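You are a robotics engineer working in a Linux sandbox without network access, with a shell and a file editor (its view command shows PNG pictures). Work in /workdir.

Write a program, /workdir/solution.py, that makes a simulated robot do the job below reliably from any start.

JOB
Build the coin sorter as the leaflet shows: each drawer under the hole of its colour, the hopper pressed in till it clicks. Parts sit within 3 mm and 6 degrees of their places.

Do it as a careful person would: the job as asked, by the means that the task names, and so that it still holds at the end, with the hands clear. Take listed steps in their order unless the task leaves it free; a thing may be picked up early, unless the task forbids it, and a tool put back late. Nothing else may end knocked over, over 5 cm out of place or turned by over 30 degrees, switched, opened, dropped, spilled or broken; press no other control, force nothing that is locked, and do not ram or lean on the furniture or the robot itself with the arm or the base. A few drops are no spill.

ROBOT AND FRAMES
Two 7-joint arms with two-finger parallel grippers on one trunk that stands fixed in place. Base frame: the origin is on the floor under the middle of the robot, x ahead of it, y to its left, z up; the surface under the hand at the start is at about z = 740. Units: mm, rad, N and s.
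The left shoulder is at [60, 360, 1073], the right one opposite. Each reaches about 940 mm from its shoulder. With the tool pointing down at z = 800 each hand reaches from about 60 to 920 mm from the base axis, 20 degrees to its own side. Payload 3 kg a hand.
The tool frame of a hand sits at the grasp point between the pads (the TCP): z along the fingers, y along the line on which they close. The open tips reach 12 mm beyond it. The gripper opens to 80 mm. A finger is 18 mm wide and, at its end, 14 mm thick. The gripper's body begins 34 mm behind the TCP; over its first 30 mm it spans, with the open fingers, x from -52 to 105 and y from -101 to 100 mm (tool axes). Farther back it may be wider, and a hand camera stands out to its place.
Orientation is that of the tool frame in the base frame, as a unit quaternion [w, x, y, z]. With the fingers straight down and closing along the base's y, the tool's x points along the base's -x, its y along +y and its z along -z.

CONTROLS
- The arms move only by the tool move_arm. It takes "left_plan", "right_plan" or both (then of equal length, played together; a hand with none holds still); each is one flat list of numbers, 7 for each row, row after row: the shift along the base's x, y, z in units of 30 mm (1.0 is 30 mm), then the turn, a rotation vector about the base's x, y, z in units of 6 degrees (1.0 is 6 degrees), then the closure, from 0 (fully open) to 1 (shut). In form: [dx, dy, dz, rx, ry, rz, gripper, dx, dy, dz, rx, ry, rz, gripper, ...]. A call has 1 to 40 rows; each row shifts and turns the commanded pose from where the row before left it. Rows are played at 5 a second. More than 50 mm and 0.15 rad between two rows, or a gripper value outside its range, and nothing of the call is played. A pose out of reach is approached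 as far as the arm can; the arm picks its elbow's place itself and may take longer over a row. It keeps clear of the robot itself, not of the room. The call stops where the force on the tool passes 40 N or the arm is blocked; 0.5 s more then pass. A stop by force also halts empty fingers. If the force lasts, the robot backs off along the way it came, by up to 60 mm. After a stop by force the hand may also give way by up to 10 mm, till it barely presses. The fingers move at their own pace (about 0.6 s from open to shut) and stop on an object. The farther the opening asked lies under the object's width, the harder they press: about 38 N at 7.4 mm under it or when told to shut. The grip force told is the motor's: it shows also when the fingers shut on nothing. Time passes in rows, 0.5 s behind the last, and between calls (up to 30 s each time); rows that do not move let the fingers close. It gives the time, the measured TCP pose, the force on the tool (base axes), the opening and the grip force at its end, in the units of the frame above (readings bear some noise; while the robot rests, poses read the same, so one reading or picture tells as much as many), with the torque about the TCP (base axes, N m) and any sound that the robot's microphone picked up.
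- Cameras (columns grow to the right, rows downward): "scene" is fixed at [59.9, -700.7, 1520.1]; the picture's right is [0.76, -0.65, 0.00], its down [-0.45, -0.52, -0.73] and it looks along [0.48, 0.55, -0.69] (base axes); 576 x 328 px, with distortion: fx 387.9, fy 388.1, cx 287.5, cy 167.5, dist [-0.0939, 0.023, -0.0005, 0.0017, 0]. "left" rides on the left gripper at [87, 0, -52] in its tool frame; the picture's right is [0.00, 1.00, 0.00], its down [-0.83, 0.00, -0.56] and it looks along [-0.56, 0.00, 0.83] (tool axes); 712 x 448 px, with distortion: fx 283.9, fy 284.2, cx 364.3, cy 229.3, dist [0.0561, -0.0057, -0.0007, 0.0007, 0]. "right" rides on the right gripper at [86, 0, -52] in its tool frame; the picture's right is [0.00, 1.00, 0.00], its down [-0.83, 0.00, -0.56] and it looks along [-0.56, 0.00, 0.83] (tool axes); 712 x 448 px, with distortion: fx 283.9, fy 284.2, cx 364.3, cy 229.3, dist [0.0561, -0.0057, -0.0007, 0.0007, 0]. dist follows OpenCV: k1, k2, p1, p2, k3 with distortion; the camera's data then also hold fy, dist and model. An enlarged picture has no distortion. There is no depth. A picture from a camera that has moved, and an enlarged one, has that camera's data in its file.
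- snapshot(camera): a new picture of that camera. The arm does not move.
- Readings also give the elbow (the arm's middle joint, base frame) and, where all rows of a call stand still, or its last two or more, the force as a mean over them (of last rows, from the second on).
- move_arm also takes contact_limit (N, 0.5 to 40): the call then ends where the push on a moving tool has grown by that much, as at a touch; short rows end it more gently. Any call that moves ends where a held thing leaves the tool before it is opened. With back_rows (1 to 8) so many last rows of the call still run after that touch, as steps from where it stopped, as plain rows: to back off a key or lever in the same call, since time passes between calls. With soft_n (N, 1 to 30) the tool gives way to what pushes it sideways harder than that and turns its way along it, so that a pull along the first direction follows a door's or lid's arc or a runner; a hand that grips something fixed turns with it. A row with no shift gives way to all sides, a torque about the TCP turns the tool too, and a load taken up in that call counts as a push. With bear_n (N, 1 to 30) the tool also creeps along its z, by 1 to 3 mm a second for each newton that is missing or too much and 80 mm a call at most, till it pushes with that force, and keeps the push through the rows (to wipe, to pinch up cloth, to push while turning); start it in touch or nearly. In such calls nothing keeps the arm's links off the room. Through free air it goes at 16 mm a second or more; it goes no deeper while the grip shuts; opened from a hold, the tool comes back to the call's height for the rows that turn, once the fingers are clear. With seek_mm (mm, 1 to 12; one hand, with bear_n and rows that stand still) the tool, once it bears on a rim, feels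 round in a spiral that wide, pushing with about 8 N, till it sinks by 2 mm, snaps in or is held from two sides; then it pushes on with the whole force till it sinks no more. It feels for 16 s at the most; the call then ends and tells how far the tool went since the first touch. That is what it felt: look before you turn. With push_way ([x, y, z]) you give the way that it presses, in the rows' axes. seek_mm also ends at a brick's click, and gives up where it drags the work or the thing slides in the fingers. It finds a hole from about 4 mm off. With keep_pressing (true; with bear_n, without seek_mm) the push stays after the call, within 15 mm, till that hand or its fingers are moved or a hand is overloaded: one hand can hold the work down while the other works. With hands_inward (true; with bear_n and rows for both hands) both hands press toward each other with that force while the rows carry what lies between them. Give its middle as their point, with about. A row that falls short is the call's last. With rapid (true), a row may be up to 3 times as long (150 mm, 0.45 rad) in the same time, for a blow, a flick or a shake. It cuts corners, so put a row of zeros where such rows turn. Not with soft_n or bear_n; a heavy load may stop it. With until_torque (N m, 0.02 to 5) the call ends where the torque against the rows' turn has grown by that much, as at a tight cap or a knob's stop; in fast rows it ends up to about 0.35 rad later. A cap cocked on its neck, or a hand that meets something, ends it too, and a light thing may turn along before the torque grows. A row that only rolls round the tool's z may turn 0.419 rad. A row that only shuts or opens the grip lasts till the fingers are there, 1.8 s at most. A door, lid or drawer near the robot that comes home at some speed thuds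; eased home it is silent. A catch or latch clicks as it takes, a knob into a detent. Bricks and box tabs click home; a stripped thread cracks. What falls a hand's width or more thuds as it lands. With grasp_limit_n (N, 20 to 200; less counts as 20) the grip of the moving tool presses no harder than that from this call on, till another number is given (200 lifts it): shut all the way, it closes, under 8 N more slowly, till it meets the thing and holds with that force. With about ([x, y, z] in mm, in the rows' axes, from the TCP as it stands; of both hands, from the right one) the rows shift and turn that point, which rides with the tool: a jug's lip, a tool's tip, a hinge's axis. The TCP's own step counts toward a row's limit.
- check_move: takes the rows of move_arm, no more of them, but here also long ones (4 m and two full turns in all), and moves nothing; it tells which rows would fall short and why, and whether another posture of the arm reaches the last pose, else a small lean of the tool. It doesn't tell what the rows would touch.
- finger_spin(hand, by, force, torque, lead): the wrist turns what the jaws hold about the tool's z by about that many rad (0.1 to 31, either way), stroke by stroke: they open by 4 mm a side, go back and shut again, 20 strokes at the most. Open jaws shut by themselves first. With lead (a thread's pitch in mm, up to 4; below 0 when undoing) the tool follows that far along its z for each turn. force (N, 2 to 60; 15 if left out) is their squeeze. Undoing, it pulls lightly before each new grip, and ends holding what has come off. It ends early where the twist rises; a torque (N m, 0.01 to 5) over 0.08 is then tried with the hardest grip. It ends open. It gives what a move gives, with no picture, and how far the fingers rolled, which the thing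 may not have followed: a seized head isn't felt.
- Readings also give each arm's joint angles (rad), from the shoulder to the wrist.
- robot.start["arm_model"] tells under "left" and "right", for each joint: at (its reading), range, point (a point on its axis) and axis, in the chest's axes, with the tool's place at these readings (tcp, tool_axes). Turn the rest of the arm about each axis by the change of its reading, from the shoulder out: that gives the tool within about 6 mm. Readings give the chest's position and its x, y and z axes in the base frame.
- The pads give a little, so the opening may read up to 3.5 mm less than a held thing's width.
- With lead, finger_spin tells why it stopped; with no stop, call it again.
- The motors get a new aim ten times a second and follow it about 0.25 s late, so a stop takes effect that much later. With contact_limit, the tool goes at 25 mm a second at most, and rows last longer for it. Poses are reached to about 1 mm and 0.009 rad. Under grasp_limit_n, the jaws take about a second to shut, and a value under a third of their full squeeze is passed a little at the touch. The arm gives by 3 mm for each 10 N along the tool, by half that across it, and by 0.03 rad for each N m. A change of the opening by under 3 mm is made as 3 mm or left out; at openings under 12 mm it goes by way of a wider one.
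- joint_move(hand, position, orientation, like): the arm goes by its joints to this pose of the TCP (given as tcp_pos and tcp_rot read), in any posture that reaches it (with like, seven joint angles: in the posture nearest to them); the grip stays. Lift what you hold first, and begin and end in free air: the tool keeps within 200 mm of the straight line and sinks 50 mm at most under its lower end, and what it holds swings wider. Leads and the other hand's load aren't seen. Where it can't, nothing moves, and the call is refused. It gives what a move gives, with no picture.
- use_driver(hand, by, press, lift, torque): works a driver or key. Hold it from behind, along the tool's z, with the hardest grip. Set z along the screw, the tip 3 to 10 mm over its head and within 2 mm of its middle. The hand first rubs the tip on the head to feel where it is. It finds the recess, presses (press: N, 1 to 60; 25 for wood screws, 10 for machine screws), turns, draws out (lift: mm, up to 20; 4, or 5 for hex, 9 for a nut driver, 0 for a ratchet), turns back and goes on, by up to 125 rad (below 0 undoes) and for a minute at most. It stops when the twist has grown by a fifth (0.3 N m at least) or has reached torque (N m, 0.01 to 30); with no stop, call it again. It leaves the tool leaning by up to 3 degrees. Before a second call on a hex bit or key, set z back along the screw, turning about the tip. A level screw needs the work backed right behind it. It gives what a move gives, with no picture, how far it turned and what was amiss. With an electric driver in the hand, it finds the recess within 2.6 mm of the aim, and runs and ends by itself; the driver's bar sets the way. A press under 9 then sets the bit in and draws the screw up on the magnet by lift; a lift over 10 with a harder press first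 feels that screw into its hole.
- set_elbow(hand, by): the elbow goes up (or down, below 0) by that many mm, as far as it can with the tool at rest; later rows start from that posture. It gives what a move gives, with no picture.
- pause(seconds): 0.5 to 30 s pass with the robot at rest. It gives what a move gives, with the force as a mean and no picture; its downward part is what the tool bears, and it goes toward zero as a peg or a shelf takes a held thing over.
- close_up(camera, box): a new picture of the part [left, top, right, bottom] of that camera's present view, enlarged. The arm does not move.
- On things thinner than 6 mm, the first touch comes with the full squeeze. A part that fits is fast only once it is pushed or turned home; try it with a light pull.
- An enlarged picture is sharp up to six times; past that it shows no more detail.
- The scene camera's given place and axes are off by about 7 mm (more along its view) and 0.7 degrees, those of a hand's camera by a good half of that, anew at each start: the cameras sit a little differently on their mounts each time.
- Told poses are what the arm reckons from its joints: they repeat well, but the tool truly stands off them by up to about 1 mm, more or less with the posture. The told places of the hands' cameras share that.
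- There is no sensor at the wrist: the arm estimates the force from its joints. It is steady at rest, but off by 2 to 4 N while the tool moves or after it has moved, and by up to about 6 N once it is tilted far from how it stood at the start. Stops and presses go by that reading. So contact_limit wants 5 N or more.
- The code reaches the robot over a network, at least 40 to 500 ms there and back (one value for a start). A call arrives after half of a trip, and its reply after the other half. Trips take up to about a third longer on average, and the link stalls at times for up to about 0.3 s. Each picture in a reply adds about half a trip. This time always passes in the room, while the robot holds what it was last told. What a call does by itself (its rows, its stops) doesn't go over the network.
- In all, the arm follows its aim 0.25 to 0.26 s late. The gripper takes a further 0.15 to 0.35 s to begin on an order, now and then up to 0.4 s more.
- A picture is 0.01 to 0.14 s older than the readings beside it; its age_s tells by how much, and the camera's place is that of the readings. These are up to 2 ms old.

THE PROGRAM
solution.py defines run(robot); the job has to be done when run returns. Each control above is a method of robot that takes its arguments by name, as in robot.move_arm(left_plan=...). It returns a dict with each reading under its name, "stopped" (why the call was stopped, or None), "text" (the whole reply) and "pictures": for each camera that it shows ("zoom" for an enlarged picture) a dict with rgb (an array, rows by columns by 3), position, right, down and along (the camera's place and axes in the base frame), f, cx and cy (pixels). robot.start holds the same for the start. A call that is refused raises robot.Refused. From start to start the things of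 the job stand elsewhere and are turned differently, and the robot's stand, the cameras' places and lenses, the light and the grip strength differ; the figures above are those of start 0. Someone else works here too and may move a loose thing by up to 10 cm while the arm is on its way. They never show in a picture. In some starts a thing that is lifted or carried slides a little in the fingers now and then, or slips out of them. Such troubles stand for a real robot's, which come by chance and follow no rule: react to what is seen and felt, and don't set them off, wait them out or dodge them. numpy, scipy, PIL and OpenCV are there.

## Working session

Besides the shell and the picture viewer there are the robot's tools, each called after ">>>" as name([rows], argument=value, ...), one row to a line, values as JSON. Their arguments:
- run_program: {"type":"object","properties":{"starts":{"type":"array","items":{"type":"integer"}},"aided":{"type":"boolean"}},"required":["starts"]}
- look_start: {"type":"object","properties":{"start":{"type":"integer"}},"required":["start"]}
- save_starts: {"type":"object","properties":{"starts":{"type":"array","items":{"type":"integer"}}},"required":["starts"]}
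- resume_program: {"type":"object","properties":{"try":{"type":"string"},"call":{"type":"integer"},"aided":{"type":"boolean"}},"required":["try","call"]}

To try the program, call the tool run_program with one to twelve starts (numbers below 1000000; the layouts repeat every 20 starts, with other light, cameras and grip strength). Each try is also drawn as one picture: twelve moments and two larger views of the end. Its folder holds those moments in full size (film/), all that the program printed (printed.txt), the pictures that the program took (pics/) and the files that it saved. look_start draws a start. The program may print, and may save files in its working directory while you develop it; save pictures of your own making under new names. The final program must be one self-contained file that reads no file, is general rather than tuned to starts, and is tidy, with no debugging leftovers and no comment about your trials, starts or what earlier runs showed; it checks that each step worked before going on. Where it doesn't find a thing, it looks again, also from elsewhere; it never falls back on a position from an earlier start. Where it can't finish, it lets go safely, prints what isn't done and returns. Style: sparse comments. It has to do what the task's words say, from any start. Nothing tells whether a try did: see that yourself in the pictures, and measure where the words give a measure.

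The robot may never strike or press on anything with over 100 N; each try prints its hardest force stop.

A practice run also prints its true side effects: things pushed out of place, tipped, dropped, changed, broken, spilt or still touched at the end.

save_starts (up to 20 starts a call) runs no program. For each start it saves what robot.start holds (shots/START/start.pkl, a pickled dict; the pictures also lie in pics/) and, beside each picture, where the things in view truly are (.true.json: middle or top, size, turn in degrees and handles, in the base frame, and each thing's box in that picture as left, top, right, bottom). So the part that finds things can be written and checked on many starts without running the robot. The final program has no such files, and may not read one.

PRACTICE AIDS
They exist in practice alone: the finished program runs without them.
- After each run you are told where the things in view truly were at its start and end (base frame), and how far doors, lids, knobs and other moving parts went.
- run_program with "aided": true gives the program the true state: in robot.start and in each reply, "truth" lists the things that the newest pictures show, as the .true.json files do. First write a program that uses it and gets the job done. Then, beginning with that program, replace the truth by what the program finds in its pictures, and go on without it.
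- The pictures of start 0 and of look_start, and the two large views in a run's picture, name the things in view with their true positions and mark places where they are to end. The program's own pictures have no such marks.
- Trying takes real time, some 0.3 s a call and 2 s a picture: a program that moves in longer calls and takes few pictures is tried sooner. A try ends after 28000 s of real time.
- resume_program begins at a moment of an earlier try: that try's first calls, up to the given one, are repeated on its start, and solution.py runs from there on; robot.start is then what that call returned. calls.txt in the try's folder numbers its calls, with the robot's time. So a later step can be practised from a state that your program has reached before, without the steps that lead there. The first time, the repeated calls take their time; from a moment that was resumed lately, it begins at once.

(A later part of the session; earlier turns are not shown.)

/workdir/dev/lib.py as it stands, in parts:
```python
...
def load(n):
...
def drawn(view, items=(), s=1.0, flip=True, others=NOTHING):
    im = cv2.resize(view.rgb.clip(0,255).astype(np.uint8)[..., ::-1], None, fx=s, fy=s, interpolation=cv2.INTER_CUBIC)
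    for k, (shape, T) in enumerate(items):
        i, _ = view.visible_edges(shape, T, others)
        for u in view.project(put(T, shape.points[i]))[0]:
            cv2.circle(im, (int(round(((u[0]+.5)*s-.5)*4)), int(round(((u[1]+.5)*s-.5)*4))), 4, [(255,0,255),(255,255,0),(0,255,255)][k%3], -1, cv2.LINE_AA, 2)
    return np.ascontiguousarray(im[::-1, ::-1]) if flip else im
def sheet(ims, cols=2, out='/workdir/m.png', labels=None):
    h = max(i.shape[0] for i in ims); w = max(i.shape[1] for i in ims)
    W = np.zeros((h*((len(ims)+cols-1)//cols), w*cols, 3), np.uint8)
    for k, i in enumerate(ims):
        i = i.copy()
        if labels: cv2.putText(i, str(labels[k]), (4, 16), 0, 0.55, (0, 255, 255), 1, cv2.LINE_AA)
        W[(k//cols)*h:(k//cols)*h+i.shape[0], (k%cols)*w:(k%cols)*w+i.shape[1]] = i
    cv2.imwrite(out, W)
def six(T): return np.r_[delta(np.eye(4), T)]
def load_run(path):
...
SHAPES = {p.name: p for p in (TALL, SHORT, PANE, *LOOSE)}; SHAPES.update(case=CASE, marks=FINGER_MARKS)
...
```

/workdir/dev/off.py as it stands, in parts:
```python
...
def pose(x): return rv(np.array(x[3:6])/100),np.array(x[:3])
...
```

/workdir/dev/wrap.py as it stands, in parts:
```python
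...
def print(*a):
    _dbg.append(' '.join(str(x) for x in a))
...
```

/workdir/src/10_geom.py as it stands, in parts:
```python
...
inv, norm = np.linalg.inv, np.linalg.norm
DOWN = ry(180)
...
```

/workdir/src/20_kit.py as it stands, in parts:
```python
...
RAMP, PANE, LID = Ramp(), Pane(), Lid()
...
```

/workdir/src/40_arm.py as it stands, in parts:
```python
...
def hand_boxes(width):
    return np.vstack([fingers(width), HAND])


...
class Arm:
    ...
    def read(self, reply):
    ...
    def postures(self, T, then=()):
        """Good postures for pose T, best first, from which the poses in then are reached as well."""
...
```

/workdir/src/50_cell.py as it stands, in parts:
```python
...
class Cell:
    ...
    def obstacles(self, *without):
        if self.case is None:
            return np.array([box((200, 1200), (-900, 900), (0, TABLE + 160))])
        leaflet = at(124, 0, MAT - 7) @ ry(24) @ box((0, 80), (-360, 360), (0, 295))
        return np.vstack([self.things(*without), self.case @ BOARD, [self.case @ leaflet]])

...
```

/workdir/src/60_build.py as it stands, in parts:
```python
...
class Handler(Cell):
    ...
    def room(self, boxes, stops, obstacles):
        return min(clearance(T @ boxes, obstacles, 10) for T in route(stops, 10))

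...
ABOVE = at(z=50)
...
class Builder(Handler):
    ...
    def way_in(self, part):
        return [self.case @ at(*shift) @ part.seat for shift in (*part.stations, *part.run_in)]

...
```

```bash
cd /workdir && cat src/50_cell.py
```

```text
# ---------------------------------------------------------------- the work place

TABLE = 740.0
LIFTS = (0, 30, 70, 130, 210)


class Cell:
    """What is known of the place, and safe travel in it."""

    def __init__(self, robot):
        self.robot = robot
        self.left, self.right = Arm(robot, "left"), Arm(robot, "right")
        self.case = None
        self.poses = {}

    def other(self, arm):
        return self.left if arm is self.right else self.right

    def things(self, *without):
        """Boxes of the case and of the parts that lie or sit somewhere."""
        parts = [T @ part.boxes for part, T in self.poses.items() if part not in without]
        return np.vstack([self.case @ CASE.boxes, *parts])

    def obstacles(self, *without):
        if self.case is None:
            return np.array([box((200, 1200), (-900, 900), (0, TABLE + 160))])
        leaflet = at(124, 0, MAT - 7) @ ry(24) @ box((0, 80), (-360, 360), (0, 295))
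        return np.vstack([self.things(*without), self.case @ BOARD, [self.case @ leaflet]])

    def is_clear(self, bulk, poses, margin, obstacles):
        return all(clearance(T @ bulk, obstacles, margin + 1) > margin for T in poses)

    def arm_is_clear(self, arm, joints, obstacles, margin):
        poses, places, _ = arm.forward(joints)
        bulk = arm.bulk()
        return all(clearance(np.vstack([T @ bulk, arm.links(p)]), obstacles, margin + 1) > margin
                   for T, p in zip(poses, places))

    def ways(self, arm, T, then):
        """Clear ways to T as (start, end, posture), straight ones first; those have no posture."""
        idle = self.other(arm)
        obstacles = np.vstack([self.obstacles(), idle.body(), idle.pose @ idle.bulk()])
        options, here, bulk = arm.postures(T, then), arm.pose, arm.bulk()
        if not options:
            return
        leeway = min(1.5, clearance(here @ bulk, obstacles) - 0.5)
        ups = [up for up in LIFTS if self.is_clear(bulk, route([here, at(z=up) @ here], 15), leeway, obstacles)]
        downs = [down for down in LIFTS if self.is_clear(bulk, route([T, at(z=down) @ T], 15), 1.0, obstacles)]
        pairs = [(at(z=up) @ here, at(z=down) @ T) for up, down in sorted(itertools.product(ups, downs), key=sum)]
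        for start, end in pairs:
            if not self.is_clear(bulk, route([start, end], 20), 14, obstacles):
                continue
            path, room = arm.follow(route([start, end], 30), arm.follow(route([here, start], 40), arm.joints[None])[0][-1])
            last, left = arm.follow(route([end, T, *then], 40), path[-1])
            if min(room, left) < 0.1 or arm.strain(last[-1], left) > options[0][0] + (1.2 if arm.held else 0.4):
                break
            if self.arm_is_clear(arm, path[:, 0], obstacles, 10):
                yield start, end, None
                break
        for (start, end), (_, q) in itertools.product(pairs, options[:3]):
            (q0,), (room0,) = arm.solve(start, arm.joints[None], 14, comfort=0)
            (q1,), (room1,) = arm.solve(end, q[None], 14, comfort=0)
            path = np.linspace(q0, q1, int(np.abs(q1 - q0).max() / 0.08) + 2)
            if min(room0, room1) > 0.03 and self.arm_is_clear(arm, path, obstacles, 22):
                yield start, end, q1

    def travel(self, arm, T, then=()):
        """Bring the tool to T through free air, in a posture that also reaches the poses in then."""
        for start, end, q in itertools.islice(self.ways(arm, T, then), 4):
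            try:
                done = (near(arm.pose, start, 2, 2) or arm.move(start)) and (
                    arm.move(end, 200) if q is None else arm.swing(end, q))
            except self.robot.Refused:
                continue
            if done and (near(end, T, 2, 2) or arm.move(T)) and near(arm.pose, T, 6, 3):
                return
            raise Trouble(f"the {arm.name} arm did not get through: {arm.reply['stopped']}")
        raise Trouble(f"the {arm.name} arm has no clear way")

    def park(self, arm):
        T = at(380, 470 * arm.side, TABLE + 400) @ DOWN
        if not near(arm.pose, T, 30, 20):
            self.travel(arm, T)

    def view_from(self, arm, target, distance, directions, points=None):
        """A picture from the first of the (yaw, slant) directions that the arm can take up."""
        for yaw, slant in directions:
            try:
                self.travel(arm, aimed(target, distance, yaw, slant))
            except Trouble:
                continue
            return arm.look(points)
        raise Trouble(f"the {arm.name} camera cannot get a view")

    def find_case(self, arm):
        level = TABLE + 7 - MAT
        for x, y in ((620, -60), (480, -150), (760, -100), (600, 150), (600, -300)):
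            view = self.view_from(arm, (x, y, level), 420, [(0, 16), (0, 30)])
            for T in find_dots(view, level):
                T, score = search(CASE, spread(T, T, x=(6, 2), y=(6, 2), c=(3, 1.5)), [view], blur=2.0)
                if score > 0.55:
                    self.case = T
                    return
        raise Trouble("the case is not in sight")

    def calibrate(self, arm):
        """Find how the hand's camera sits on its mount, and the case, from several views."""
        self.park(self.other(arm))
        marks = arm.sight_fingers()
        if marks is not None:
            arm.mount = at(*(marks[1] - marks[0]).mean(0))
        if self.case is None:
            self.find_case(arm)
        seen = []
        for distance, yaw, slant in ((330, 0, 16), (260, 0, 46), (300, -70, 26), (260, 180, 0), (300, 50, 30),
                                     (330, -40, 40), (300, -25, 28), (380, -10, 35)):
            try:
                view = self.view_from(arm, put(self.case, (0, 0, 45)), distance, [(yaw * arm.side, slant)],
                                      corners(self.case @ CASE.boxes))
            except Trouble:
                continue
            across = at(*self.case[:3, 3] - view.eye) @ view.pose
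            T, score = search(CASE, spread(self.case, across, x=(12, 2), y=(12, 2), z=(10, 5)), [view], blur=2.0)
            if score > 0.55:
                seen.append((view.told, inv(view.pose) @ T))
                arm.mount, self.case = solve_mount(seen, marks, self.case)
            if len(seen) == 4:
                return
        if len(seen) < 2:
            raise Trouble(f"the {arm.name} camera could not be calibrated")


def solve_mount(seen, marks, case):
    """The camera's offset and the level case pose that agree best with all sightings."""
    def unpack(v):
        return twist(v[:3], v[3:6]), at(*v[6:9]) @ rz(v[9])

    def misfit(v):
        mount, T = unpack(v)
        errors = [np.r_[delta(T, told @ mount @ sighting)] / np.repeat((0.6, 0.12), 3) for told, sighting in seen]
        if marks is not None:
            errors.append(((put(mount, marks[0]) - marks[1]) / (0.1, 0.05, 0.3)).ravel())
        return np.concatenate([*errors, v[:3] / 5, v[3:6] / 0.5])

    first = np.r_[np.zeros(6), case[:3, 3], delta(np.eye(4), case)[1][2]]
    return unpack(least_squares(misfit, first, loss="soft_l1", f_scale=2).x)
```

```bash
cd /workdir && cat src/60_build.py
```

```text
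# ---------------------------------------------------------------- finding and taking

class Handler(Cell):
    """Finds the parts and takes them up."""

    def __init__(self, robot):
        super().__init__(robot)
        self.seated = []

    def prepare(self):
        for arm in (self.right, self.left):
            self.calibrate(arm)
            for part in (TALL, SHORT, PANE):
                self.poses[part] = self.case @ part.stored
            for y in (-230, 0) if arm is self.right else (250,):
                self.scan(self.view_from(arm, put(self.case, (-110, y, 0)), 300, FROM_ABOVE))

    def scan(self, view):
        """Check the loose parts against a wide view, and look in it for those not known."""
        held = (self.left.held, self.right.held)
        loose = [part for part in LOOSE if part not in self.seated and part not in held]
        hiders = self.things(*loose)
        maps = paint_maps(view, hiders)
        for part in loose:
            if part in self.poses:
                T = self.poses[part]
                shown = exposure(part, T, view, maps) * in_sight(put(T, part.points), view.eye, self.things(part)).mean()
                if shown < 0.75 or paint_score(part, T[None], view, maps)[0] > 0.35:
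                    continue
                del self.poses[part]
            T, score = detect(part, view, maps, self.case, hiders)
            if score > 0.72:
                self.poses[part] = T

    def lying(self):
        return [part for part in LOOSE if part in self.poses and part not in self.seated]

    def arms_for(self, point):
        return (self.left, self.right) if put(inv(self.case), point)[1] > 20 else (self.right, self.left)

    def hunt(self, part):
        """Look over the whole board, from several sides, until the part shows."""
        for (x, distance, directions), y in itertools.product(
                ((-110, 300, FROM_ABOVE), (20, 330, FROM_ABOVE), (-60, 300, FROM_ASIDE)), (0, -250, 250)):
            target = put(self.case, (x, y, 0))
            arm = self.arms_for(target)[0]
            self.park(self.other(arm))
            with suppress(Trouble):
                self.scan(self.view_from(arm, target, distance, directions))
            if part in self.poses:
                return
        raise Trouble(f"the {part.name} is not in sight")

    def locate(self, part):
        """Measure a loose part from two sides."""
        for _ in range(4):
            if part not in self.poses:
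                self.hunt(part)
            T = self.poses[part]
            middle = put(T, part.points.mean(0))
            arm = self.arms_for(middle)[0]
            self.park(self.other(arm))
            self.scan(self.view_from(arm, middle, 250, FROM_ABOVE))
            if part not in self.poses or not near(T, self.poses[part], 25, 180):
                continue
            T = self.poses[part]
            around = corners(T @ part.boxes)
            views = [arm.look(around), self.view_from(arm, middle, 230, FROM_ASIDE, around)]
            guesses = spread(T, T @ at(z=15), x=(3, 1.5), y=(3, 1.5), z=(12, 4), a=(12, 6), b=(12, 6))
            T, score = search(part, guesses, views, self.obstacles(part), 2.0, slack=(10, 10, 10, 10, 10, 10))
            if score > 0.7:
                self.poses[part] = T
                return
            del self.poses[part]
        raise Trouble(f"the {part.name} could not be measured")

    def room(self, boxes, stops, obstacles):
        return min(clearance(T @ boxes, obstacles, 10) for T in route(stops, 10))

    def choose(self, part, grasps, way_in):
        """The best arm and grasp to take a part from where it is through the poses way_in, or None."""
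        obstacles, ranked = self.obstacles(part), []
        if any(self.room(part.boxes, way_in, self.poses[other] @ other.boxes) < 3 for other in self.lying() if other is not part):
            return None
        for grasp in grasps:
            put_room = self.room(grasp.pose @ hand_boxes(grasp.width + 12), way_in, obstacles)
            for turn in range(0, 360, 30) if part.round else (0,):
                T = self.poses[part] @ rz(turn)
                if put_room > 1.5 and (room := self.room(grasp.pose @ hand_boxes(grasp.opening), [T, ABOVE @ T], obstacles)) > 2.5:
                    swing = norm(delta(T, way_in[0])[1]) / 200
                    ranked.append((grasp.cost + swing - min(room, 7) - min(put_room, 5), T, grasp))
        for _, T, grasp in sorted(ranked, key=lambda option: option[0])[:12]:
            pick, places = T @ grasp.pose, [pose @ grasp.pose for pose in way_in]
            for arm in self.arms_for(T[:3, 3]):
                if arm.postures(ABOVE @ pick, [pick]) and arm.postures(places[0], places[1:]):
                    self.poses[part] = T
                    return arm, grasp
        return None

    def is_stored(self, part):
        return part.stored is not None and part in self.poses and near(self.poses[part], self.case @ part.stored, 8, 4)

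    def recheck(self, arm, part, reach):
        """Look at a part once more from the hand that is about to take it."""
        T = self.poses[part]
        shape, turn = (part.stand, 0.5) if self.is_stored(part) else (part, 0.01 if part.round else 2)
        view = arm.look(put(T, shape.points))
        guesses = spread(T, T, x=(reach, reach / 5), y=(reach, reach / 5))
        T, score = search(shape, guesses, [view], self.things(part), 0.8, slack=(2, 2, 0.7, 0.3, 0.3, turn), axes=T)
        if score < part.clear_sight or not near(T, self.poses[part], reach + 0.5, 4):
            return False
        self.poses[part] = T
        return True

    def take(self, arm, grasp, part):
        """Grip a part and lift it; False if it was not where it had been seen."""
        self.park(self.other(arm))
        arm.set_width(grasp.opening)
        pick = self.poses[part] @ grasp.pose
        self.travel(arm, ABOVE @ pick, [pick])
        if not self.recheck(arm, part, 4.0):
            return False
        pick = self.poses[part] @ grasp.pose
        arm.settle(ABOVE @ pick, 0.6, 0.4)
        if arm.creep(pick, 25):
            arm.settle(pick, 0.5, 0.3)
        if near(arm.pose, pick, 2, 2) and self.recheck(arm, part, 2.5):
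            error = inv(arm.pose) @ self.poses[part] @ grasp.pose
            if abs(error[1, 3]) > 0.8:
                arm.settle(arm.pose @ at(y=error[1, 3]), 0.5, 0.3)
            arm.set_width(0)
            if abs(arm.width - grasp.width + 1) < 2.2:
                in_plane = twist(error[:3, 3] * (1, 0, 1), delta(np.eye(4), error)[1] * (0, 1, 0))
                arm.held, arm.hold, arm.grasp, arm.drift = part, in_plane @ inv(grasp.pose), grasp, np.eye(4)
                del self.poses[part]
                arm.move(at(z=22) @ arm.pose, 40)
                arm.move(at(z=28) @ arm.pose)
                return True
            arm.set_width(grasp.opening)
        arm.move(ABOVE @ arm.pose, 60)
        return False

    def find_hold(self, arm, views, doubt):
        """Measure the part in the hand, where it can only slide in the plane of the pads."""
        part, tool, others = arm.held, arm.drift @ arm.pose, self.things()
        pads = [tool @ box((-9, 9), (-arm.width / 2 - 1, arm.width / 2 + 1), (-8, 12))]

        def shown(T):
            return sum(len(view.visible_edges(part, T, others)[0]) for view in views)

        T, score = fit(part, tool @ arm.hold, views, others, min(2.0, 3 * doubt), (doubt, 0.03, doubt, 0.02, doubt, 0.02), tool)
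        expected = shown(T)
        for reach, turns, enough in ((9, (0,), 0.95), (36, range(-72, 73, 12), 0.65)):
            for turn in turns if score < enough else ():
                guesses = spread(tool @ ry(turn) @ arm.hold, tool, x=(reach, 1.5), z=(reach, 1.5), b=(8, 2))
                slid, merit = search(part, guesses, views, others, 1.5, slack=(3, 0.03, 3, 0.02, 3, 0.02), axes=tool)
                merit *= min(1, shown(slid) / (0.7 * expected + 1))
                if merit > max(0.7, score + 0.08) and clearance(slid @ part.boxes, np.array(pads)) < 0:
                    T, score = slid, merit
        if score < 0.5:
            raise Trouble(f"the {part.name} cannot be made out in the hand")
        arm.hold = inv(tool) @ T
        return score

    def let_go(self, arm):
        part = arm.held
        self.poses[part], arm.held = arm.held_pose(), None
        arm.set_width(arm.grasp.width + 12)
        arm.move(at(z=60) @ arm.pose, 60)

    def free_spots(self, part):
        """Poses on the mat, nearest first, where a part lies clear and can be taken up again."""
        reserved = self.case @ box((-150, 0), (-115, 115), (MAT, 100))
        obstacles = np.vstack([self.things(part), self.case @ BOARD[2:]])
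        here = inv(self.case) @ self.poses.get(part, self.case)
        places = sorted(grid(range(-185, -40, 24), range(-336, 337, 24), MAT + part.foot), key=lambda p: norm(p - here[:3, 3]))
        for place in places:
            for turn in part.turns:
                T = self.case @ at(*place) @ rz(turn)
                on_mat = np.abs(put(inv(self.case @ BOARD[0]), corners(T @ part.boxes))[:, :2]).max() < 1
                hand = T @ part.grasps[0].pose @ hand_boxes(part.grasps[0].opening)
                if on_mat and clearance(T @ part.boxes, np.vstack([obstacles, [reserved]])) > 14 and clearance(hand, obstacles) > 8:
                    yield T

    def lay_down(self, arm, T):
        self.travel(arm, ABOVE @ T @ inv(arm.hold), [T @ inv(arm.hold)])
        arm.drift = np.eye(4)
        self.find_hold(arm, [arm.look(corners(arm.held_pose() @ arm.held.boxes))], 2.0)
        arm.move(at(z=15) @ T @ inv(arm.hold), 60)
        arm.creep(T @ inv(arm.hold))
        self.let_go(arm)

    def restage(self, part):
        """Lay a part down afresh, where it is easy to take and in nobody's way."""
        self.locate(part)
        for T in itertools.islice(self.free_spots(part), 0, 60, 4):
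            if plan := self.choose(part, [*part.spare, *part.grasps], [ABOVE @ T, T]):
                if self.take(*plan, part):
                    self.lay_down(plan[0], T)
                return
        raise Trouble(f"the {part.name} cannot be got at")


FROM_ABOVE = ((0, 5), (0, 18), (30, 18), (-30, 18), (0, 30))
FROM_ASIDE = ((0, 38), (40, 38), (-40, 38), (90, 34), (-90, 34), (0, 24))
ABOVE = at(z=50)


# ---------------------------------------------------------------- building

class Builder(Handler):

    def anchor(self, view, landmark, hiders, follow=False):
        """Set a view's camera pose by where it shows the landmark; with follow, keep track of a pushed board."""
        slack = (2, 2, 2, 0.15, 0.15, 0.4)
        T, score = fit(landmark, self.case, [view], hiders, 3.5, slack)
        if score < 0.8:
            guesses = spread(self.case, self.case, x=(24, 2), y=(24, 2), c=(4, 1))
            pushed = search(landmark, guesses, [view], hiders, 2.0, slack=slack)
            T, score = pushed if pushed[1] > score + 0.05 else (T, score)
        if score < 0.5:
            raise Trouble("the case is not where it was")
        move, turn = delta(self.case, T)
        if follow and (norm(move[:2]) > 3 or abs(turn[2]) > 0.8):
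            shift = nudged(self.case, move * (1, 1, 0), turn * (0, 0, 1)) @ inv(self.case)
            self.case, self.poses = shift @ self.case, {part: shift @ pose for part, pose in self.poses.items()}
        view.place(self.case @ inv(T) @ view.pose)

    def gauge(self, arm, watcher, doubt):
        """Measure the hand against the case, then the part in the hand, as far as these are in view."""
        part, hand = arm.held, arm.pose @ hand_boxes(arm.width)
        landmark, boxes = part.landmark, arm.held_pose() @ part.boxes
        around = np.r_[corners(boxes), put(self.case, landmark.points)]
        hiders = np.vstack([self.things(LID)[len(CASE.boxes):], boxes])
        views = [arm.look(around)]
        if len(views[0].visible_edges(landmark, self.case, hiders)[0]) > 40:
            self.anchor(views[0], landmark, hiders, follow=True)
            arm.drift = views[0].pose @ inv(views[0].told @ arm.mount)
        views[0].place(arm.drift @ views[0].told @ arm.mount)
        if watcher:
            views.insert(0, watcher.look(around))
            views[0].hands = np.vstack([views[0].hands, hand])
            self.anchor(views[0], landmark, hiders)
        if len(views[0].visible_edges(part, arm.held_pose(), self.things())[0]) > 30:
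            self.find_hold(arm, views, doubt)

    def aim(self, arm, shift):
        """The tool pose that holds the part this far from its seat."""
        return inv(arm.drift) @ self.case @ at(*shift) @ arm.held.seat @ inv(arm.hold)

    def is_home(self, part, T):
        move, turn = delta(part.seat, inv(self.case) @ T)
        return norm(move) < (4 if part is HOPPER else 2.2) and norm(turn[:2] if part.round else turn) < 3

    def align(self, arm, watcher, shift, doubt):
        for _ in range(3):
            self.gauge(arm, watcher, doubt)
            close = near(arm.pose, self.aim(arm, shift), 3, 1.5)
            arm.settle(self.aim(arm, shift))
            if close:
                return

    def post(self, watcher, part):
        """Put the free hand where its camera sees the part go in."""
        target = put(self.case @ at(*part.stations[0] * 0.9) @ part.seat, part.points.mean(0))
        for distance, (yaw, slant) in itertools.product((300, 360), part.watch):
            with suppress(Trouble):
                self.travel(watcher, aimed(target, distance, -yaw * watcher.side, slant))
                return watcher
        return None

    def way_in(self, part):
        return [self.case @ at(*shift) @ part.seat for shift in (*part.stations, *part.run_in)]

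    def slide_in(self, arm, watcher, bias):
        """One go from the first station to the seat; True if the part got there."""
        part = arm.held
        for k, shift in enumerate(part.stations):
            if not arm.creep(self.aim(arm, shift), 25):
                return False
            self.align(arm, watcher, shift, 0.05 if k else 3.0)
        if bias.any():
            arm.settle(self.aim(arm, part.stations[-1] + bias))
        for shift in part.run_in:
            if not arm.creep(self.aim(arm, shift + bias)):
                break
        self.gauge(arm, watcher, 0.05)
        return self.is_home(part, arm.held_pose())

    def insert(self, arm):
        part = arm.held
        first, *rest = [T @ inv(arm.hold) for T in self.way_in(part)]
        self.travel(arm, first, rest)
        watcher = self.post(self.other(arm), part)
        for bias in ((0, 0, 0), (0, 0, 0), (0, 0.7, 0), (0, -0.7, 0), (-0.7, 0, 0), (0.7, 0, 0)):
            if self.slide_in(arm, watcher, np.array(bias)):
                return self.let_go(arm)
            out = self.case[:3, :3] @ (part.stations[-1] * np.eye(3)[np.abs(part.stations[-1]).argmax()])
            left = out @ (self.aim(arm, part.stations[-1]) - arm.pose)[:3, 3] / (out @ out)
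            arm.move(at(*out * max(left, 0.1)) @ arm.pose, 30)
        raise Trouble(f"the {part.name} does not go in")

    def inspect(self, arm, part):
        """See whether a part sits in its seat."""
        self.park(self.other(arm))
        seat = self.case @ part.seat
        around = corners(np.vstack([seat @ part.boxes, self.case @ CASE.boxes]))
        view = self.view_from(arm, put(self.case, (0, 0, 55)), 250, [(-yaw * arm.side, slant) for yaw, slant in FROM_FRONT], around)
        self.anchor(view, CASE, np.vstack([self.things(part)[len(CASE.boxes):], seat @ part.boxes]), follow=True)
        seat = self.case @ part.seat
        self.poses[part], score = fit(part, seat, [view], self.things(part, PANE), 3.0, (3, 3, 3, 3, 3, 3))
        return score

    def fetch(self, part):
        for _ in range(8):
            if part in LOOSE:
                self.locate(part)
            plan = self.choose(part, part.grasps, self.way_in(part))
            if plan is None:
                self.restage(self.in_the_way(part) or part)
            elif self.take(*plan, part):
                return plan[0]
        raise Trouble(f"the {part.name} could not be taken")

    def in_the_way(self, part):
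        """A loose part that lies where this one or the hand must pass."""
        bulk = np.vstack([part.boxes, part.grasps[0].pose @ hand_boxes(part.grasps[0].width + 12)])
        for other in self.lying():
            if other is not part and self.room(bulk, self.way_in(part), self.poses[other] @ other.boxes) < 3:
                return other
        return None

    def press(self, arm):
        """Push the hopper down by its rim, harder and harder, till it clicks."""
        rim = inv(arm.drift) @ self.case @ HOPPER.seat @ at(z=16) @ arm.grasp.pose
        rim = nudged(arm.pose, delta(arm.pose, rim)[0], np.zeros(3))
        arm.set_width(38)
        arm.move(at(z=8) @ rim, 60)
        arm.settle(at(z=8) @ rim)
        free = arm.force[2]
        arm.creep(at(z=1.5) @ rim)
        while not arm.clicked() and arm.force[2] - free < 30 and arm.pose[2, 3] > rim[2, 3] - 4:
            if not arm.rows(np.array((0, 0, -0.9)), np.zeros(3), 2):
                break
        arm.move(ABOVE @ rim, 40)
        return arm.clicked()

    def install(self, part):
        arm = self.fetch(part)
        arm.sounds.clear()
        self.insert(arm)
        if part is HOPPER and not self.press(arm):
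            raise Trouble("the hopper does not click")
        self.seated.append(part)
        self.inspect(arm, part)

    def next_drawer(self):
        """The drawer that is nearest to the case among those that can go straight in."""
        rest = [drawer for drawer in DRAWERS if drawer not in self.seated]
        known = sorted((drawer for drawer in rest if drawer in self.poses), key=lambda d: -(inv(self.case) @ self.poses[d])[0, 3])
        return next((d for d in known if self.choose(d, d.grasps, self.way_in(d))), (known or rest)[0])

    def build(self):
        for part in (TALL, SHORT, RAMP, PANE, *DRAWERS, LID, HOPPER):
            self.install(self.next_drawer() if part in DRAWERS else part)


FROM_FRONT = ((22, 48), (0, 48), (22, 38), (0, 34))
```

```bash
cd /workdir && cat dev/wrap.py dev/lib.py dev/t3.py mk res dbg sm; cat tab.py
```

```text
# ---- development only
import pickle, time, traceback
np.set_printoptions(suppress=True, linewidth=170, precision=2)
LOG = dict(views=[], fits=[])
def six(T): return np.r_[delta(np.eye(4), T)]
_look, _fit = Arm.look, fit
def _dev_look(self, points=None):
    v = _look(self, points); v.number = len(LOG['views'])
    LOG['views'].append(dict(arm=self.name, tool=self.pose, width=self.width, gain=self.gain, mount=self.mount, hands=v.hands, told=v.told, f=v.f, centre=v.centre, time=self.reply['time']))
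    return v
Arm.look = _dev_look
def fit(shape, T, views, others=NOTHING, *a, **k):
    out = _fit(shape, T, views, others, *a, **k)
    LOG['fits'].append(dict(name=getattr(shape, 'name', 'case' if shape is CASE else 'marks'), start=T, T=out[0], score=out[1], views=[(v.number, v.pose) for v in views], others=others, a=a, k=k))
    return out
def save_log():
    pickle.dump(LOG, open('log.pkl', 'wb'))
def true_things(arm):
    return {t['name']: t for t in (arm.reply.get('truth') or [])}
_jump = Arm.jump
def _dev_jump(self, T, q):
    try:
        return _jump(self, T, q)
    except self.robot.Refused as e:
        print('REFUSED', self.name, self.pose[:3, 3], T[:3, 3], self.joints, q, str(e)[:300]); raise
Arm.jump = _dev_jump
def _traced(cls, name, after):
    f = getattr(cls, name)
    def g(self, *a, **k):
        out = f(self, *a, **k); after(self, out, *a, **k); return out
    setattr(cls, name, g)
def _t(arm): return 't%.0f' % arm.reply['time']
_traced(Handler, 'find_hold', lambda s, out, arm, w, d: print(_t(arm), ' gauge', arm.held.name, len(w), 'off', np.r_[delta(arm.held.seat, inv(s.case) @ arm.held_pose())].round(1), 'dr', delta(arm.pose, arm.drift @ arm.pose)[0].round(1), 'hold', six(arm.hold @ arm.grasp.pose).round(1)[[0, 2, 4]], 'sc', round(out, 2), 'v', len(LOG['views']) - 1))
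_traced(Builder, 'inspect', lambda s, out, arm, part: print(_t(arm), 'INSPECT', part.name, out, np.r_[delta(part.seat, inv(s.case) @ s.poses[part])].round(1) if part in s.poses else None, 'v', len(LOG['views']) - 1))
_traced(Handler, 'lay_down', lambda s, out, arm, T: print(_t(arm), 'LAID', six(inv(s.case) @ T).round(0)))
_traced(Handler, 'recheck', lambda s, out, arm, part, r: print(_t(arm), ' recheck', part.name, out, round(max(f['score'] for f in LOG['fits'][-3:]), 2), 'v', len(LOG['views']) - 1))
_traced(Handler, 'take', lambda s, out, arm, g, part: print(_t(arm), 'take', part.name, arm.name, out, arm.width, six(g.pose @ inv(DOWN)).round(0)))
_traced(Handler, 'locate', lambda s, out, part: print('located', part.name, six(inv(s.case) @ s.poses[part]).round(1), round(max(f['score'] for f in LOG['fits'][-3:]), 2), 'v', len(LOG['views']) - 1))
_read = Arm.read
def _dev_read(self, reply):
    snd = {k: v for k, v in reply.items() if 'sound' in k or 'hear' in k}
    if reply['stopped'] or snd:
        print('t%.0f' % reply['time'], '  !', self.name, str(reply['stopped'])[:110], snd or '', np.array(reply[self.name + '_ft_force']), np.array(reply[self.name + '_tcp_pos']))
    return _read(self, reply)
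Arm.read = _dev_read
import builtins
_dbg = []
_say = print
def print(*a):
    _dbg.append(' '.join(str(x) for x in a))
def save_log():
    pickle.dump(LOG, open('log.pkl', 'wb'))
    open('dbg.txt', 'w').write('\n'.join(_dbg) + '\n')
for _p in (TALL, SHORT, PANE): _p.stand.name = _p.name + ' stand'

def checkpoint(c, tag):
    c.left.rest()
    st = c.robot.start
    LOG.setdefault('cp', {})[tag] = dict(time=c.left.reply['time'], case=c.case, poses={p.name: T for p, T in c.poses.items()}, seated=[p.name for p in c.seated],
        arms={a.name: (a.mount, a.gain) for a in (c.left, c.right)}, model=st['arm_model'],
        pics={k: dict(v, rgb=np.zeros((448, 712, 0))) for k, v in st['pictures'].items()})
def restored(robot, cls):
    if 'CP' not in globals():
        c = cls(robot); c.prepare(); checkpoint(c, 'prepared'); return c
    robot.start = {**robot.start, 'arm_model': CP['model'], 'pictures': CP['pics']}
    c = cls(robot); P = {p.name: p for p in (TALL, SHORT, PANE, *LOOSE)}
    c.case, c.poses, c.seated = CP['case'], {P[k]: T for k, T in CP['poses'].items()}, [P[k] for k in CP['seated']]
    for a in (c.left, c.right): a.mount, a.gain = CP['arms'][a.name]
    return c
HOPPER.landmark.name = 'landmark'
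_fh = Handler.find_hold
def _dev_fh(self, arm, views, doubt):
    h = arm.hold; out = _fh(self, arm, views, doubt)
    if not near(h @ arm.grasp.pose, arm.hold @ arm.grasp.pose, 2.5, 2): print(_t(arm), 'SLID', arm.held.name, six(arm.hold @ inv(h)).round(1)[[0, 2, 4]], round(out, 2), 'v', len(LOG['views']) - 1)
    return out
Handler.find_hold = _dev_fh
import glob, pickle, sys, time
exec(''.join(open(f).read() for f in sorted(glob.glob('/workdir/src/*.py'))))
np.set_printoptions(suppress=True, linewidth=170, precision=2)
N=[0,1,2,3,4,5,8,9,10,11,12,13,14,15,16,18,19]
def load(n):
    d = pickle.load(open(f'/workdir/data/s{n}.pkl', 'rb'))
    gain={}
    for s in d['shots']:
        if s['tag']=='survey' and s['arm'] not in gain:
            v=View(s['pic'], d['mount'][s['arm']])
            gain[s['arm']]=np.array((170,170,160))/np.median(v.sample(v.rgb,v.project(put(s['tool'],grid((9,),(52,-52),0).repeat(4,0)+np.tile([[0,0,-2],[0,0,0],[0,0,2],[0,0,5]],(2,1))))[0][None])[0],0)
    for s in d['shots']:
        s['view'] = View(s['pic'], d['mount'][s['arm']], s['hands'], gain[s['arm']])
    return d
TN={'ramp':'coin ramp','lid':'sorter lid','hopper':'coin hopper','pane':'front pane',**{c+' drawer':c+' coin drawer' for c in BAYS}}
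MID={'ramp':(0,0,7.5),'lid':(0,0,25),'hopper':(0,0,15),**{c+' drawer':(-8.35,0,14) for c in BAYS}}
def truth(n):
    import json
    T={}
    for f in glob.glob(f'/workdir/shots/{n}/pics/*.true.json'):
        for t in json.load(open(f))['things']: T[t['name']]=t
    return T
def drawn(view, items=(), s=1.0, flip=True, others=NOTHING):
    im = cv2.resize(view.rgb.clip(0,255).astype(np.uint8)[..., ::-1], None, fx=s, fy=s, interpolation=cv2.INTER_CUBIC)
    for k, (shape, T) in enumerate(items):
        i, _ = view.visible_edges(shape, T, others)
        for u in view.project(put(T, shape.points[i]))[0]:
            cv2.circle(im, (int(round(((u[0]+.5)*s-.5)*4)), int(round(((u[1]+.5)*s-.5)*4))), 4, [(255,0,255),(255,255,0),(0,255,255)][k%3], -1, cv2.LINE_AA, 2)
    return np.ascontiguousarray(im[::-1, ::-1]) if flip else im
def sheet(ims, cols=2, out='/workdir/m.png', labels=None):
    h = max(i.shape[0] for i in ims); w = max(i.shape[1] for i in ims)
    W = np.zeros((h*((len(ims)+cols-1)//cols), w*cols, 3), np.uint8)
    for k, i in enumerate(ims):
        i = i.copy()
        if labels: cv2.putText(i, str(labels[k]), (4, 16), 0, 0.55, (0, 255, 255), 1, cv2.LINE_AA)
        W[(k//cols)*h:(k//cols)*h+i.shape[0], (k%cols)*w:(k%cols)*w+i.shape[1]] = i
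    cv2.imwrite(out, W)
def six(T): return np.r_[delta(np.eye(4), T)]
def load_run(path):
    from PIL import Image
    log = pickle.load(open(path + '/log.pkl', 'rb'))
    files = sorted(glob.glob(path + '/pics/*_zoom.png'), key=lambda f: int(f.split('/')[-1].split('_')[0]))[-len(log['views']):]
    V = []
    for f, d in zip(files, log['views']):
        pic = dict(rgb=np.array(Image.open(f).convert('RGB')), f=d['f'], cx=d['centre'][0], cy=d['centre'][1], position=d['told'][:3, 3], right=d['told'][:3, 0], down=d['told'][:3, 1], along=d['told'][:3, 2])
        v = View(pic, d['mount'], d['hands'], d['gain']); v.tool, v.arm, v.time = d['tool'], d['arm'], d['time']; V.append(v)
    return log, V
SHAPES = {p.name: p for p in (TALL, SHORT, PANE, *LOOSE)}; SHAPES.update(case=CASE, marks=FINGER_MARKS)
def measure(build, par, obs, reaches=(4, 3, 2, 2), slack=(2, 2, 2, 1, 1, 1), fixed=()):
    """obs: list of [views, T, others]; build(par) must keep the point count."""
    keys = [k for k in par if k not in fixed]; par = dict(par); T0 = [o[1] for o in obs]
    x = np.r_[[par[k] for k in keys], np.zeros(6 * len(obs))]; x0 = x.copy()
    def un(x):
        p = dict(par); p.update(zip(keys, x))
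        return p, [T @ twist(m[:3], m[3:]) for T, m in zip(T0, x[len(keys):].reshape(-1, 6))]
    for reach in reaches:
        p, Ts = un(x); sh = build(p); M = []
        for k, (views, _, others) in enumerate(obs):
            for v in views:
                i, nr = v.visible_edges(sh, Ts[k], others)
                if not len(i): continue
                pix = v.project(put(Ts[k], sh.points[i]))[0]; o, st = v.edge_candidates(pix, nr, reach)
                b = (np.sqrt(st) * np.exp(-0.5 * (o / (0.6 * reach)) ** 2)).argmax(1); r = np.arange(len(i)); ok = st[r, b] > 4
                M.append((k, v, i[ok], nr[ok], ((pix * nr).sum(1) + o[r, b])[ok]))
        def res(x):
            p, Ts = un(x); P = build(p).points
            return np.concatenate([(v.project(put(Ts[k], P[i]))[0] * nr).sum(1) - pl for k, v, i, nr, pl in M] + [(x - x0)[:len(keys)] * 0.1, x[len(keys):] / np.tile(slack, len(obs))])
        r = least_squares(res, x, loss='cauchy', f_scale=0.6); x = r.x
    p, Ts = un(x); sd = np.sqrt(np.diag(np.linalg.inv(r.jac.T @ r.jac)))
    print('med', np.median(abs(r.fun)).round(2), {k: (round(float(p[k]), 2), round(float(s), 2)) for k, s in zip(keys, sd)}); print(x[len(keys):].reshape(-1, 6))
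    return p, Ts
def seg(s, path, n=6):
    for a, b in itertools.pairwise(np.array(path, float)):
        t = np.linspace(0, 1, n + 2)[1:-1, None]; s.points = np.vstack([s.points, a + t * (b - a)]); s.ways = np.vstack([s.ways, [(b - a) / norm(b - a)] * n])
class G:
    def __init__(s, p): s.__dict__.update(p)
SHAPES.update({p.name + ' stand': p.stand for p in (TALL, SHORT, PANE)})
def show(log, V, ks, name, s=1.0, shape=None, plain=False):
    ims = []
    for k in ks:
        fs = [f for f in log['fits'] if f['name'] == name and k in [a for a, _ in f['views']]]
        if not fs or plain: ims.append(drawn(V[k], [], s)); continue
        f = max(fs, key=lambda f: f['score']); V[k].place(dict(f['views'])[k])
        ims.append(drawn(V[k], [(shape or SHAPES[name], f['T'])], s, others=f['others']))
    return ims
SHAPES['landmark'] = HOPPER.landmark
def run(robot):
    try:
        c = restored(robot, Builder)
        for part in (TALL, SHORT, RAMP, PANE, *DRAWERS, LID, HOPPER):
            if len(c.seated) <= (TALL, SHORT, RAMP, PANE, *DRAWERS, LID, HOPPER).index(part):
                part = c.next_drawer() if part in DRAWERS else part
                c.install(part); checkpoint(c, part.name)
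        print('DONE')
    except Exception:
        print(traceback.format_exc()[-900:]); _say(traceback.format_exc()[-200:])
        for a in (c.left, c.right): a.held = None; a.look()
    finally:
        save_log()
#!/bin/bash
cd /workdir; cat src/*.py dev/wrap.py "$@" > solution.py; python3 -c "import runpy; runpy.run_path('solution.py')"
#!/usr/bin/env python3
import sys, pickle, base64, subprocess
run, tag, script = sys.argv[1:4]
cp = pickle.load(open(f'/workdir/runs/{run}/log.pkl', 'rb'))['cp'][tag]
calls = [l.split() for l in open(f'/workdir/runs/{run}/calls.txt')]
n = min(calls, key=lambda c: abs(float(c[1]) - cp['time']))
open('/tmp/cp.py', 'w').write(f"import base64\nCP = pickle.loads(base64.b64decode({base64.b64encode(pickle.dumps(cp))!r}))\n")
subprocess.run(['/workdir/mk', '/tmp/cp.py', script]); print(run, n)
#!/bin/bash
# usage: dbg run [tail]
grep -v -e REFUSED -e '^  File' -e '^    ' /workdir/runs/$1/dbg.txt | sed -e 's/  */ /g; s/\[ /[/g; s/ \]/]/g; s/\. / /g; s/-0 /0 /g; s/: the force on the tool changed.*\(\[.*\] \[\)/ F \1/' | cut -c1-200 | tail -${2:-100}
#!/bin/bash
# short summary of all starts of a run number
for d in /workdir/runs/$1_*; do echo "== $(basename $d)"; /workdir/dbg $(basename $d) 1000 | grep -E 'INSPECT|!|False|LAID|Error|Trouble|Slipped|DONE|SLID' | sed -E 's/INSPECT ([a-z ]+) (0\.[0-9]{2})[0-9]*/I \1 \2/' | cut -c1-170; done
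import json,glob
for s in range(20):
    T={}
    for f in glob.glob(f'shots/{s}/pics/*.true.json'):
        for t in json.load(open(f))['things']: T[t['name']]=t
    print('--',s)
    for n in sorted(T):
        t=T[n]; print('   ',n.ljust(20),t['centre'],t['size'],t['yaw'],t['tilt'],t['foot_top_z'],{k:v for k,v in t.items() if k not in('name','centre','size','yaw','tilt','foot_top_z','box')})
```

```bash
cd /workdir && ./dbg 024_start5 14; cat > /tmp/a.py <<'E'
exec(open('/workdir/dev/lib.py').read())
log,V=load_run('runs/024_start5')
ks=[k for k,v in enumerate(V) if any(f['name']=='pane' and k in [a for a,_ in f['views']] for f in log['fits'])]
print(ks,[V[k].arm for k in ks], len(V))
sheet([drawn(V[k]) for k in ks[:4]],2)
E
python3 /tmp/a.py
```

```text
t274 recheck ramp True 0.94 v 44
t277 take ramp left True 2.0 [-52 -17 17 0 0 0.]
t287 gauge ramp 1 off [0.3 4.3 74.6 3.2 0.2 0.1] dr [0.1 0.4 0.2] hold [-0.7 0.3 2.9] sc 0.87 v 45
t287 SLID ramp [-0.7 0.5 3.1] 0.87 v 45
t292 gauge ramp 1 off [-0.2 3.5 77.1 0.8 -0.5 -0.1] dr [0 0.3 0.2] hold [-0.7 0.6 3.6] sc 0.87 v 46
t299 gauge ramp 1 off [-0.4 0.3 29 -0.1 0.1 0.] dr [0 0.2 0.5] hold [-0.7 0.6 3.6] sc 0.93 v 47
t307 gauge ramp 1 off [-0.3 -0.1 -1.1 -0.2 0 0.] dr [-0.1 0 0.4] hold [-0.8 0.5 3.6] sc 0.88 v 48
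t315 INSPECT ramp 0.94331455 [-2.1 0 0.6 0.4 0.3 0.6] v 49
t326 recheck pane True 1.0 v 50
t334 recheck pane True 1.0 v 51
t338 take pane right True 2.0 [0 0 -9 0 0 -90.]
arm, watcher, np.array(bias)):
<run_path>.Trouble: the pane cannot be made out in the hand

[52, 53] ['right', 'left'] 56
```

View /workdir/m.png

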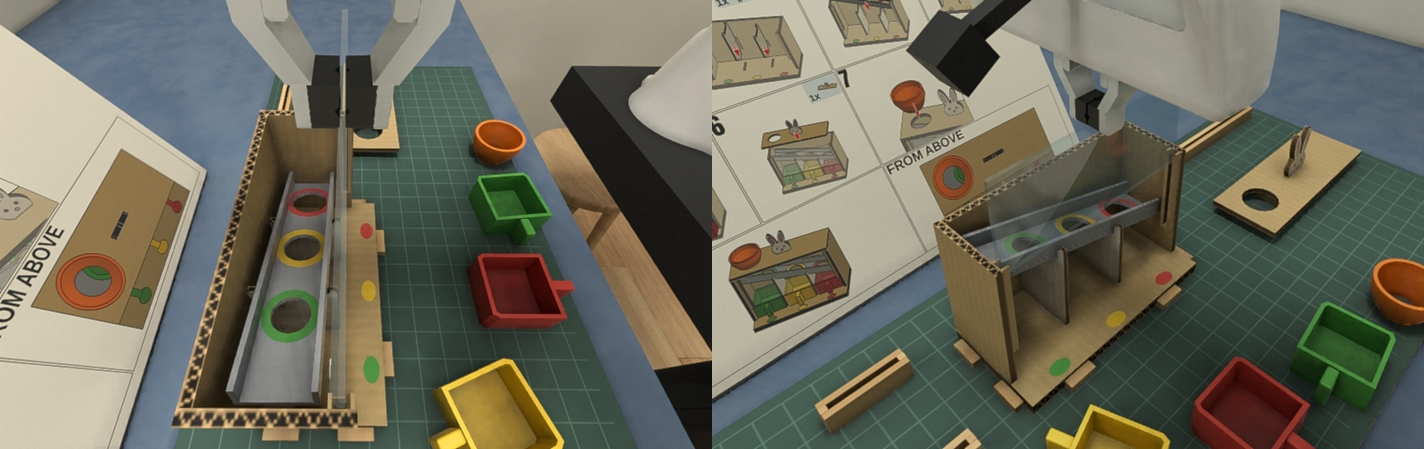

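```bash
cd /workdir && cat >> dev/lib.py <<'E'
def cell(run, tag):
    log = pickle.load(open(f'/workdir/runs/{run}/log.pkl', 'rb')); cp = log['cp'][tag]
    class R:
        start = pickle.load(open('/workdir/shots/0/start.pkl', 'rb')); Refused = KeyError
    R.start['arm_model'] = cp['model']; c = Builder(R)
    c.case, c.poses, c.seated = cp['case'], {SHAPES[k]: T for k, T in cp['poses'].items()}, [SHAPES[k] for k in cp['seated']]
    return c
E
cat > /tmp/a.py <<'E'
exec(open('/workdir/dev/lib.py').read())
c=cell('024_start6','short divider')
print(six(c.case))
for p,T in c.poses.items(): print(p.name, six(inv(c.case)@T))
part=RAMP; obstacles=c.obstacles(part); way=c.way_in(part)
for g in part.grasps:
    T=c.poses[part]
    pr=c.room(g.pose @ hand_boxes(g.width + 12), way, obstacles); r=c.room(g.pose @ hand_boxes(g.opening), [T, ABOVE @ T], obstacles)
    print(six(g.pose@inv(DOWN)).round(0), round(pr,1), round(r,1), [(len(a.postures(ABOVE@T@g.pose,[T@g.pose])), len(a.postures(way[0]@g.pose,[w@g.pose for w in way[1:]]))) for a in (c.left,c.right)] if min(pr,r)>0 else '')
E
python3 /tmp/a.py; ./dbg 024_start6 8; ls shots/0
```

```text
[746.46 -98.88 757.63   0.     0.    -0.02]
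pane [  65.8 -262.    66.8    0.     0.    -0. ]
green drawer [-152.81  -80.79   -9.51    0.08   -0.72   -0.39]
red drawer [-152.87   -0.6    -9.8     0.28   -0.64   -0.48]
lid [   1.5  -283.3    -0.84    9.06   -1.21  169.93]
hopper [-204.35 -208.48  -10.44   -0.13    0.04    2.02]
ramp [-83.59 248.48  -4.82  12.53  13.27  92.32]
tall divider [13.58 29.16 77.14  0.09 -0.93  0.33]
short divider [ 13.53 -30.39  61.13  -0.15  -0.94   0.15]
[-10. -17.  17.   0.   0.   0.] -1.3 -1.2 
[-10. -17.  18.   0.  -8.   0.] 3.3 -1.4 
[-10. -17.  18.   0.   8.   0.] -4.8 -1.4 
[-10. -17.  17.   0.   0. 180.] -1.3 -1.2 
[-10. -17.  18.  13.  -0. 180.] -4.8 -1.4 
[-10. -17.  18. -13.   0. 180.] 3.3 -1.4 
[-15. -17.  17.   0.   0.   0.] -0.0 -1.2 
[-15. -17.  18.   0.  -8.   0.] 4.6 -1.4 
[-15. -17.  18.   0.   8.   0.] -3.5 -1.4 
[-15. -17.  17.   0.   0. 180.] -0.5 -1.2 
[-15. -17.  18.  13.  -0. 180.] -5.6 -1.4 
[-15. -17.  18. -13.   0. 180.] 4.6 -1.4 
[-20. -17.  17.   0.   0.   0.] 0.1 -1.2 
[-20. -17.  18.   0.  -8.   0.] 0.2 -1.4 
[-20. -17.  18.   0.   8.   0.] -2.2 -1.4 
[-20. -17.  17.   0.   0. 180.] -3.3 -1.2 
[-20. -17.  18.  13.  -0. 180.] -8.9 -1.4 
[-20. -17.  18. -13.   0. 180.] 0.2 -1.4 
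[-45. -17.  17.   0.   0.   0.] 3.6 -1.2 
[-45. -17.  18.   0.  -8.   0.] 2.1 -1.4 
[-45. -17.  18.   0.   8.   0.] 4.3 -1.4 
[-45. -17.  17.   0.   0. 180.] 3.6 -1.2 
[-45. -17.  18.  13.  -0. 180.] -2.8 -1.4 
[-45. -17.  18. -13.   0. 180.] 2.1 -1.4 
[-52. -17.  17.   0.   0.   0.] 9.6 -5.9 
[-52. -17.  18.   0.  -8.   0.] 9.1 -6.6 
[-52. -17.  18.   0.   8.   0.] 6.2 -7.5 
[-52. -17.  17.   0.   0. 180.] 9.6 -5.9 
[-52. -17.  18.  13.  -0. 180.] 2.4 -7.5 
[-52. -17.  18. -13.   0. 180.] 9.1 -6.6 
[-60. -17.  17.   0.   0.   0.] 9.9 -11.5 
[-60. -17.  18.   0.  -8.   0.] 9.9 -11.6 
[-60. -17.  18.   0.   8.   0.] 8.3 -11.5 
[-60. -17.  17.   0.   0. 180.] 9.9 -11.5 
[-60. -17.  18.  13.  -0. 180.] 8.3 -11.5 
[-60. -17.  18. -13.   0. 180.] 9.9 -11.6 
t197 gauge short divider 2 off [-0.3 0 49.3 -0.1 0.2 0.3] dr [-0.5 0 -0.] hold [-0.5 0.1 0.5] sc 0.89 v 28
t207 gauge short divider 2 off [0.3 -0.2 -0.3 0 0.1 0.] dr [-0.7 0 0.1] hold [-0.5 0.1 0.5] sc 0.89 v 30
t223 INSPECT short divider 0.9181411 [0.7 -0.7 -0.9 -0.1 -0.9 0.2] v 31
located ramp [-83.8 249.2 -5.6 12.3 13.1 92.2] 0.92 v 34
located ramp [-83.9 249.3 -5.6 12.3 13.1 92.2] 0.92 v 37
Traceback (most recent call last):
<run_path>.Trouble: the ramp cannot be got at

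pics
start.pkl
```

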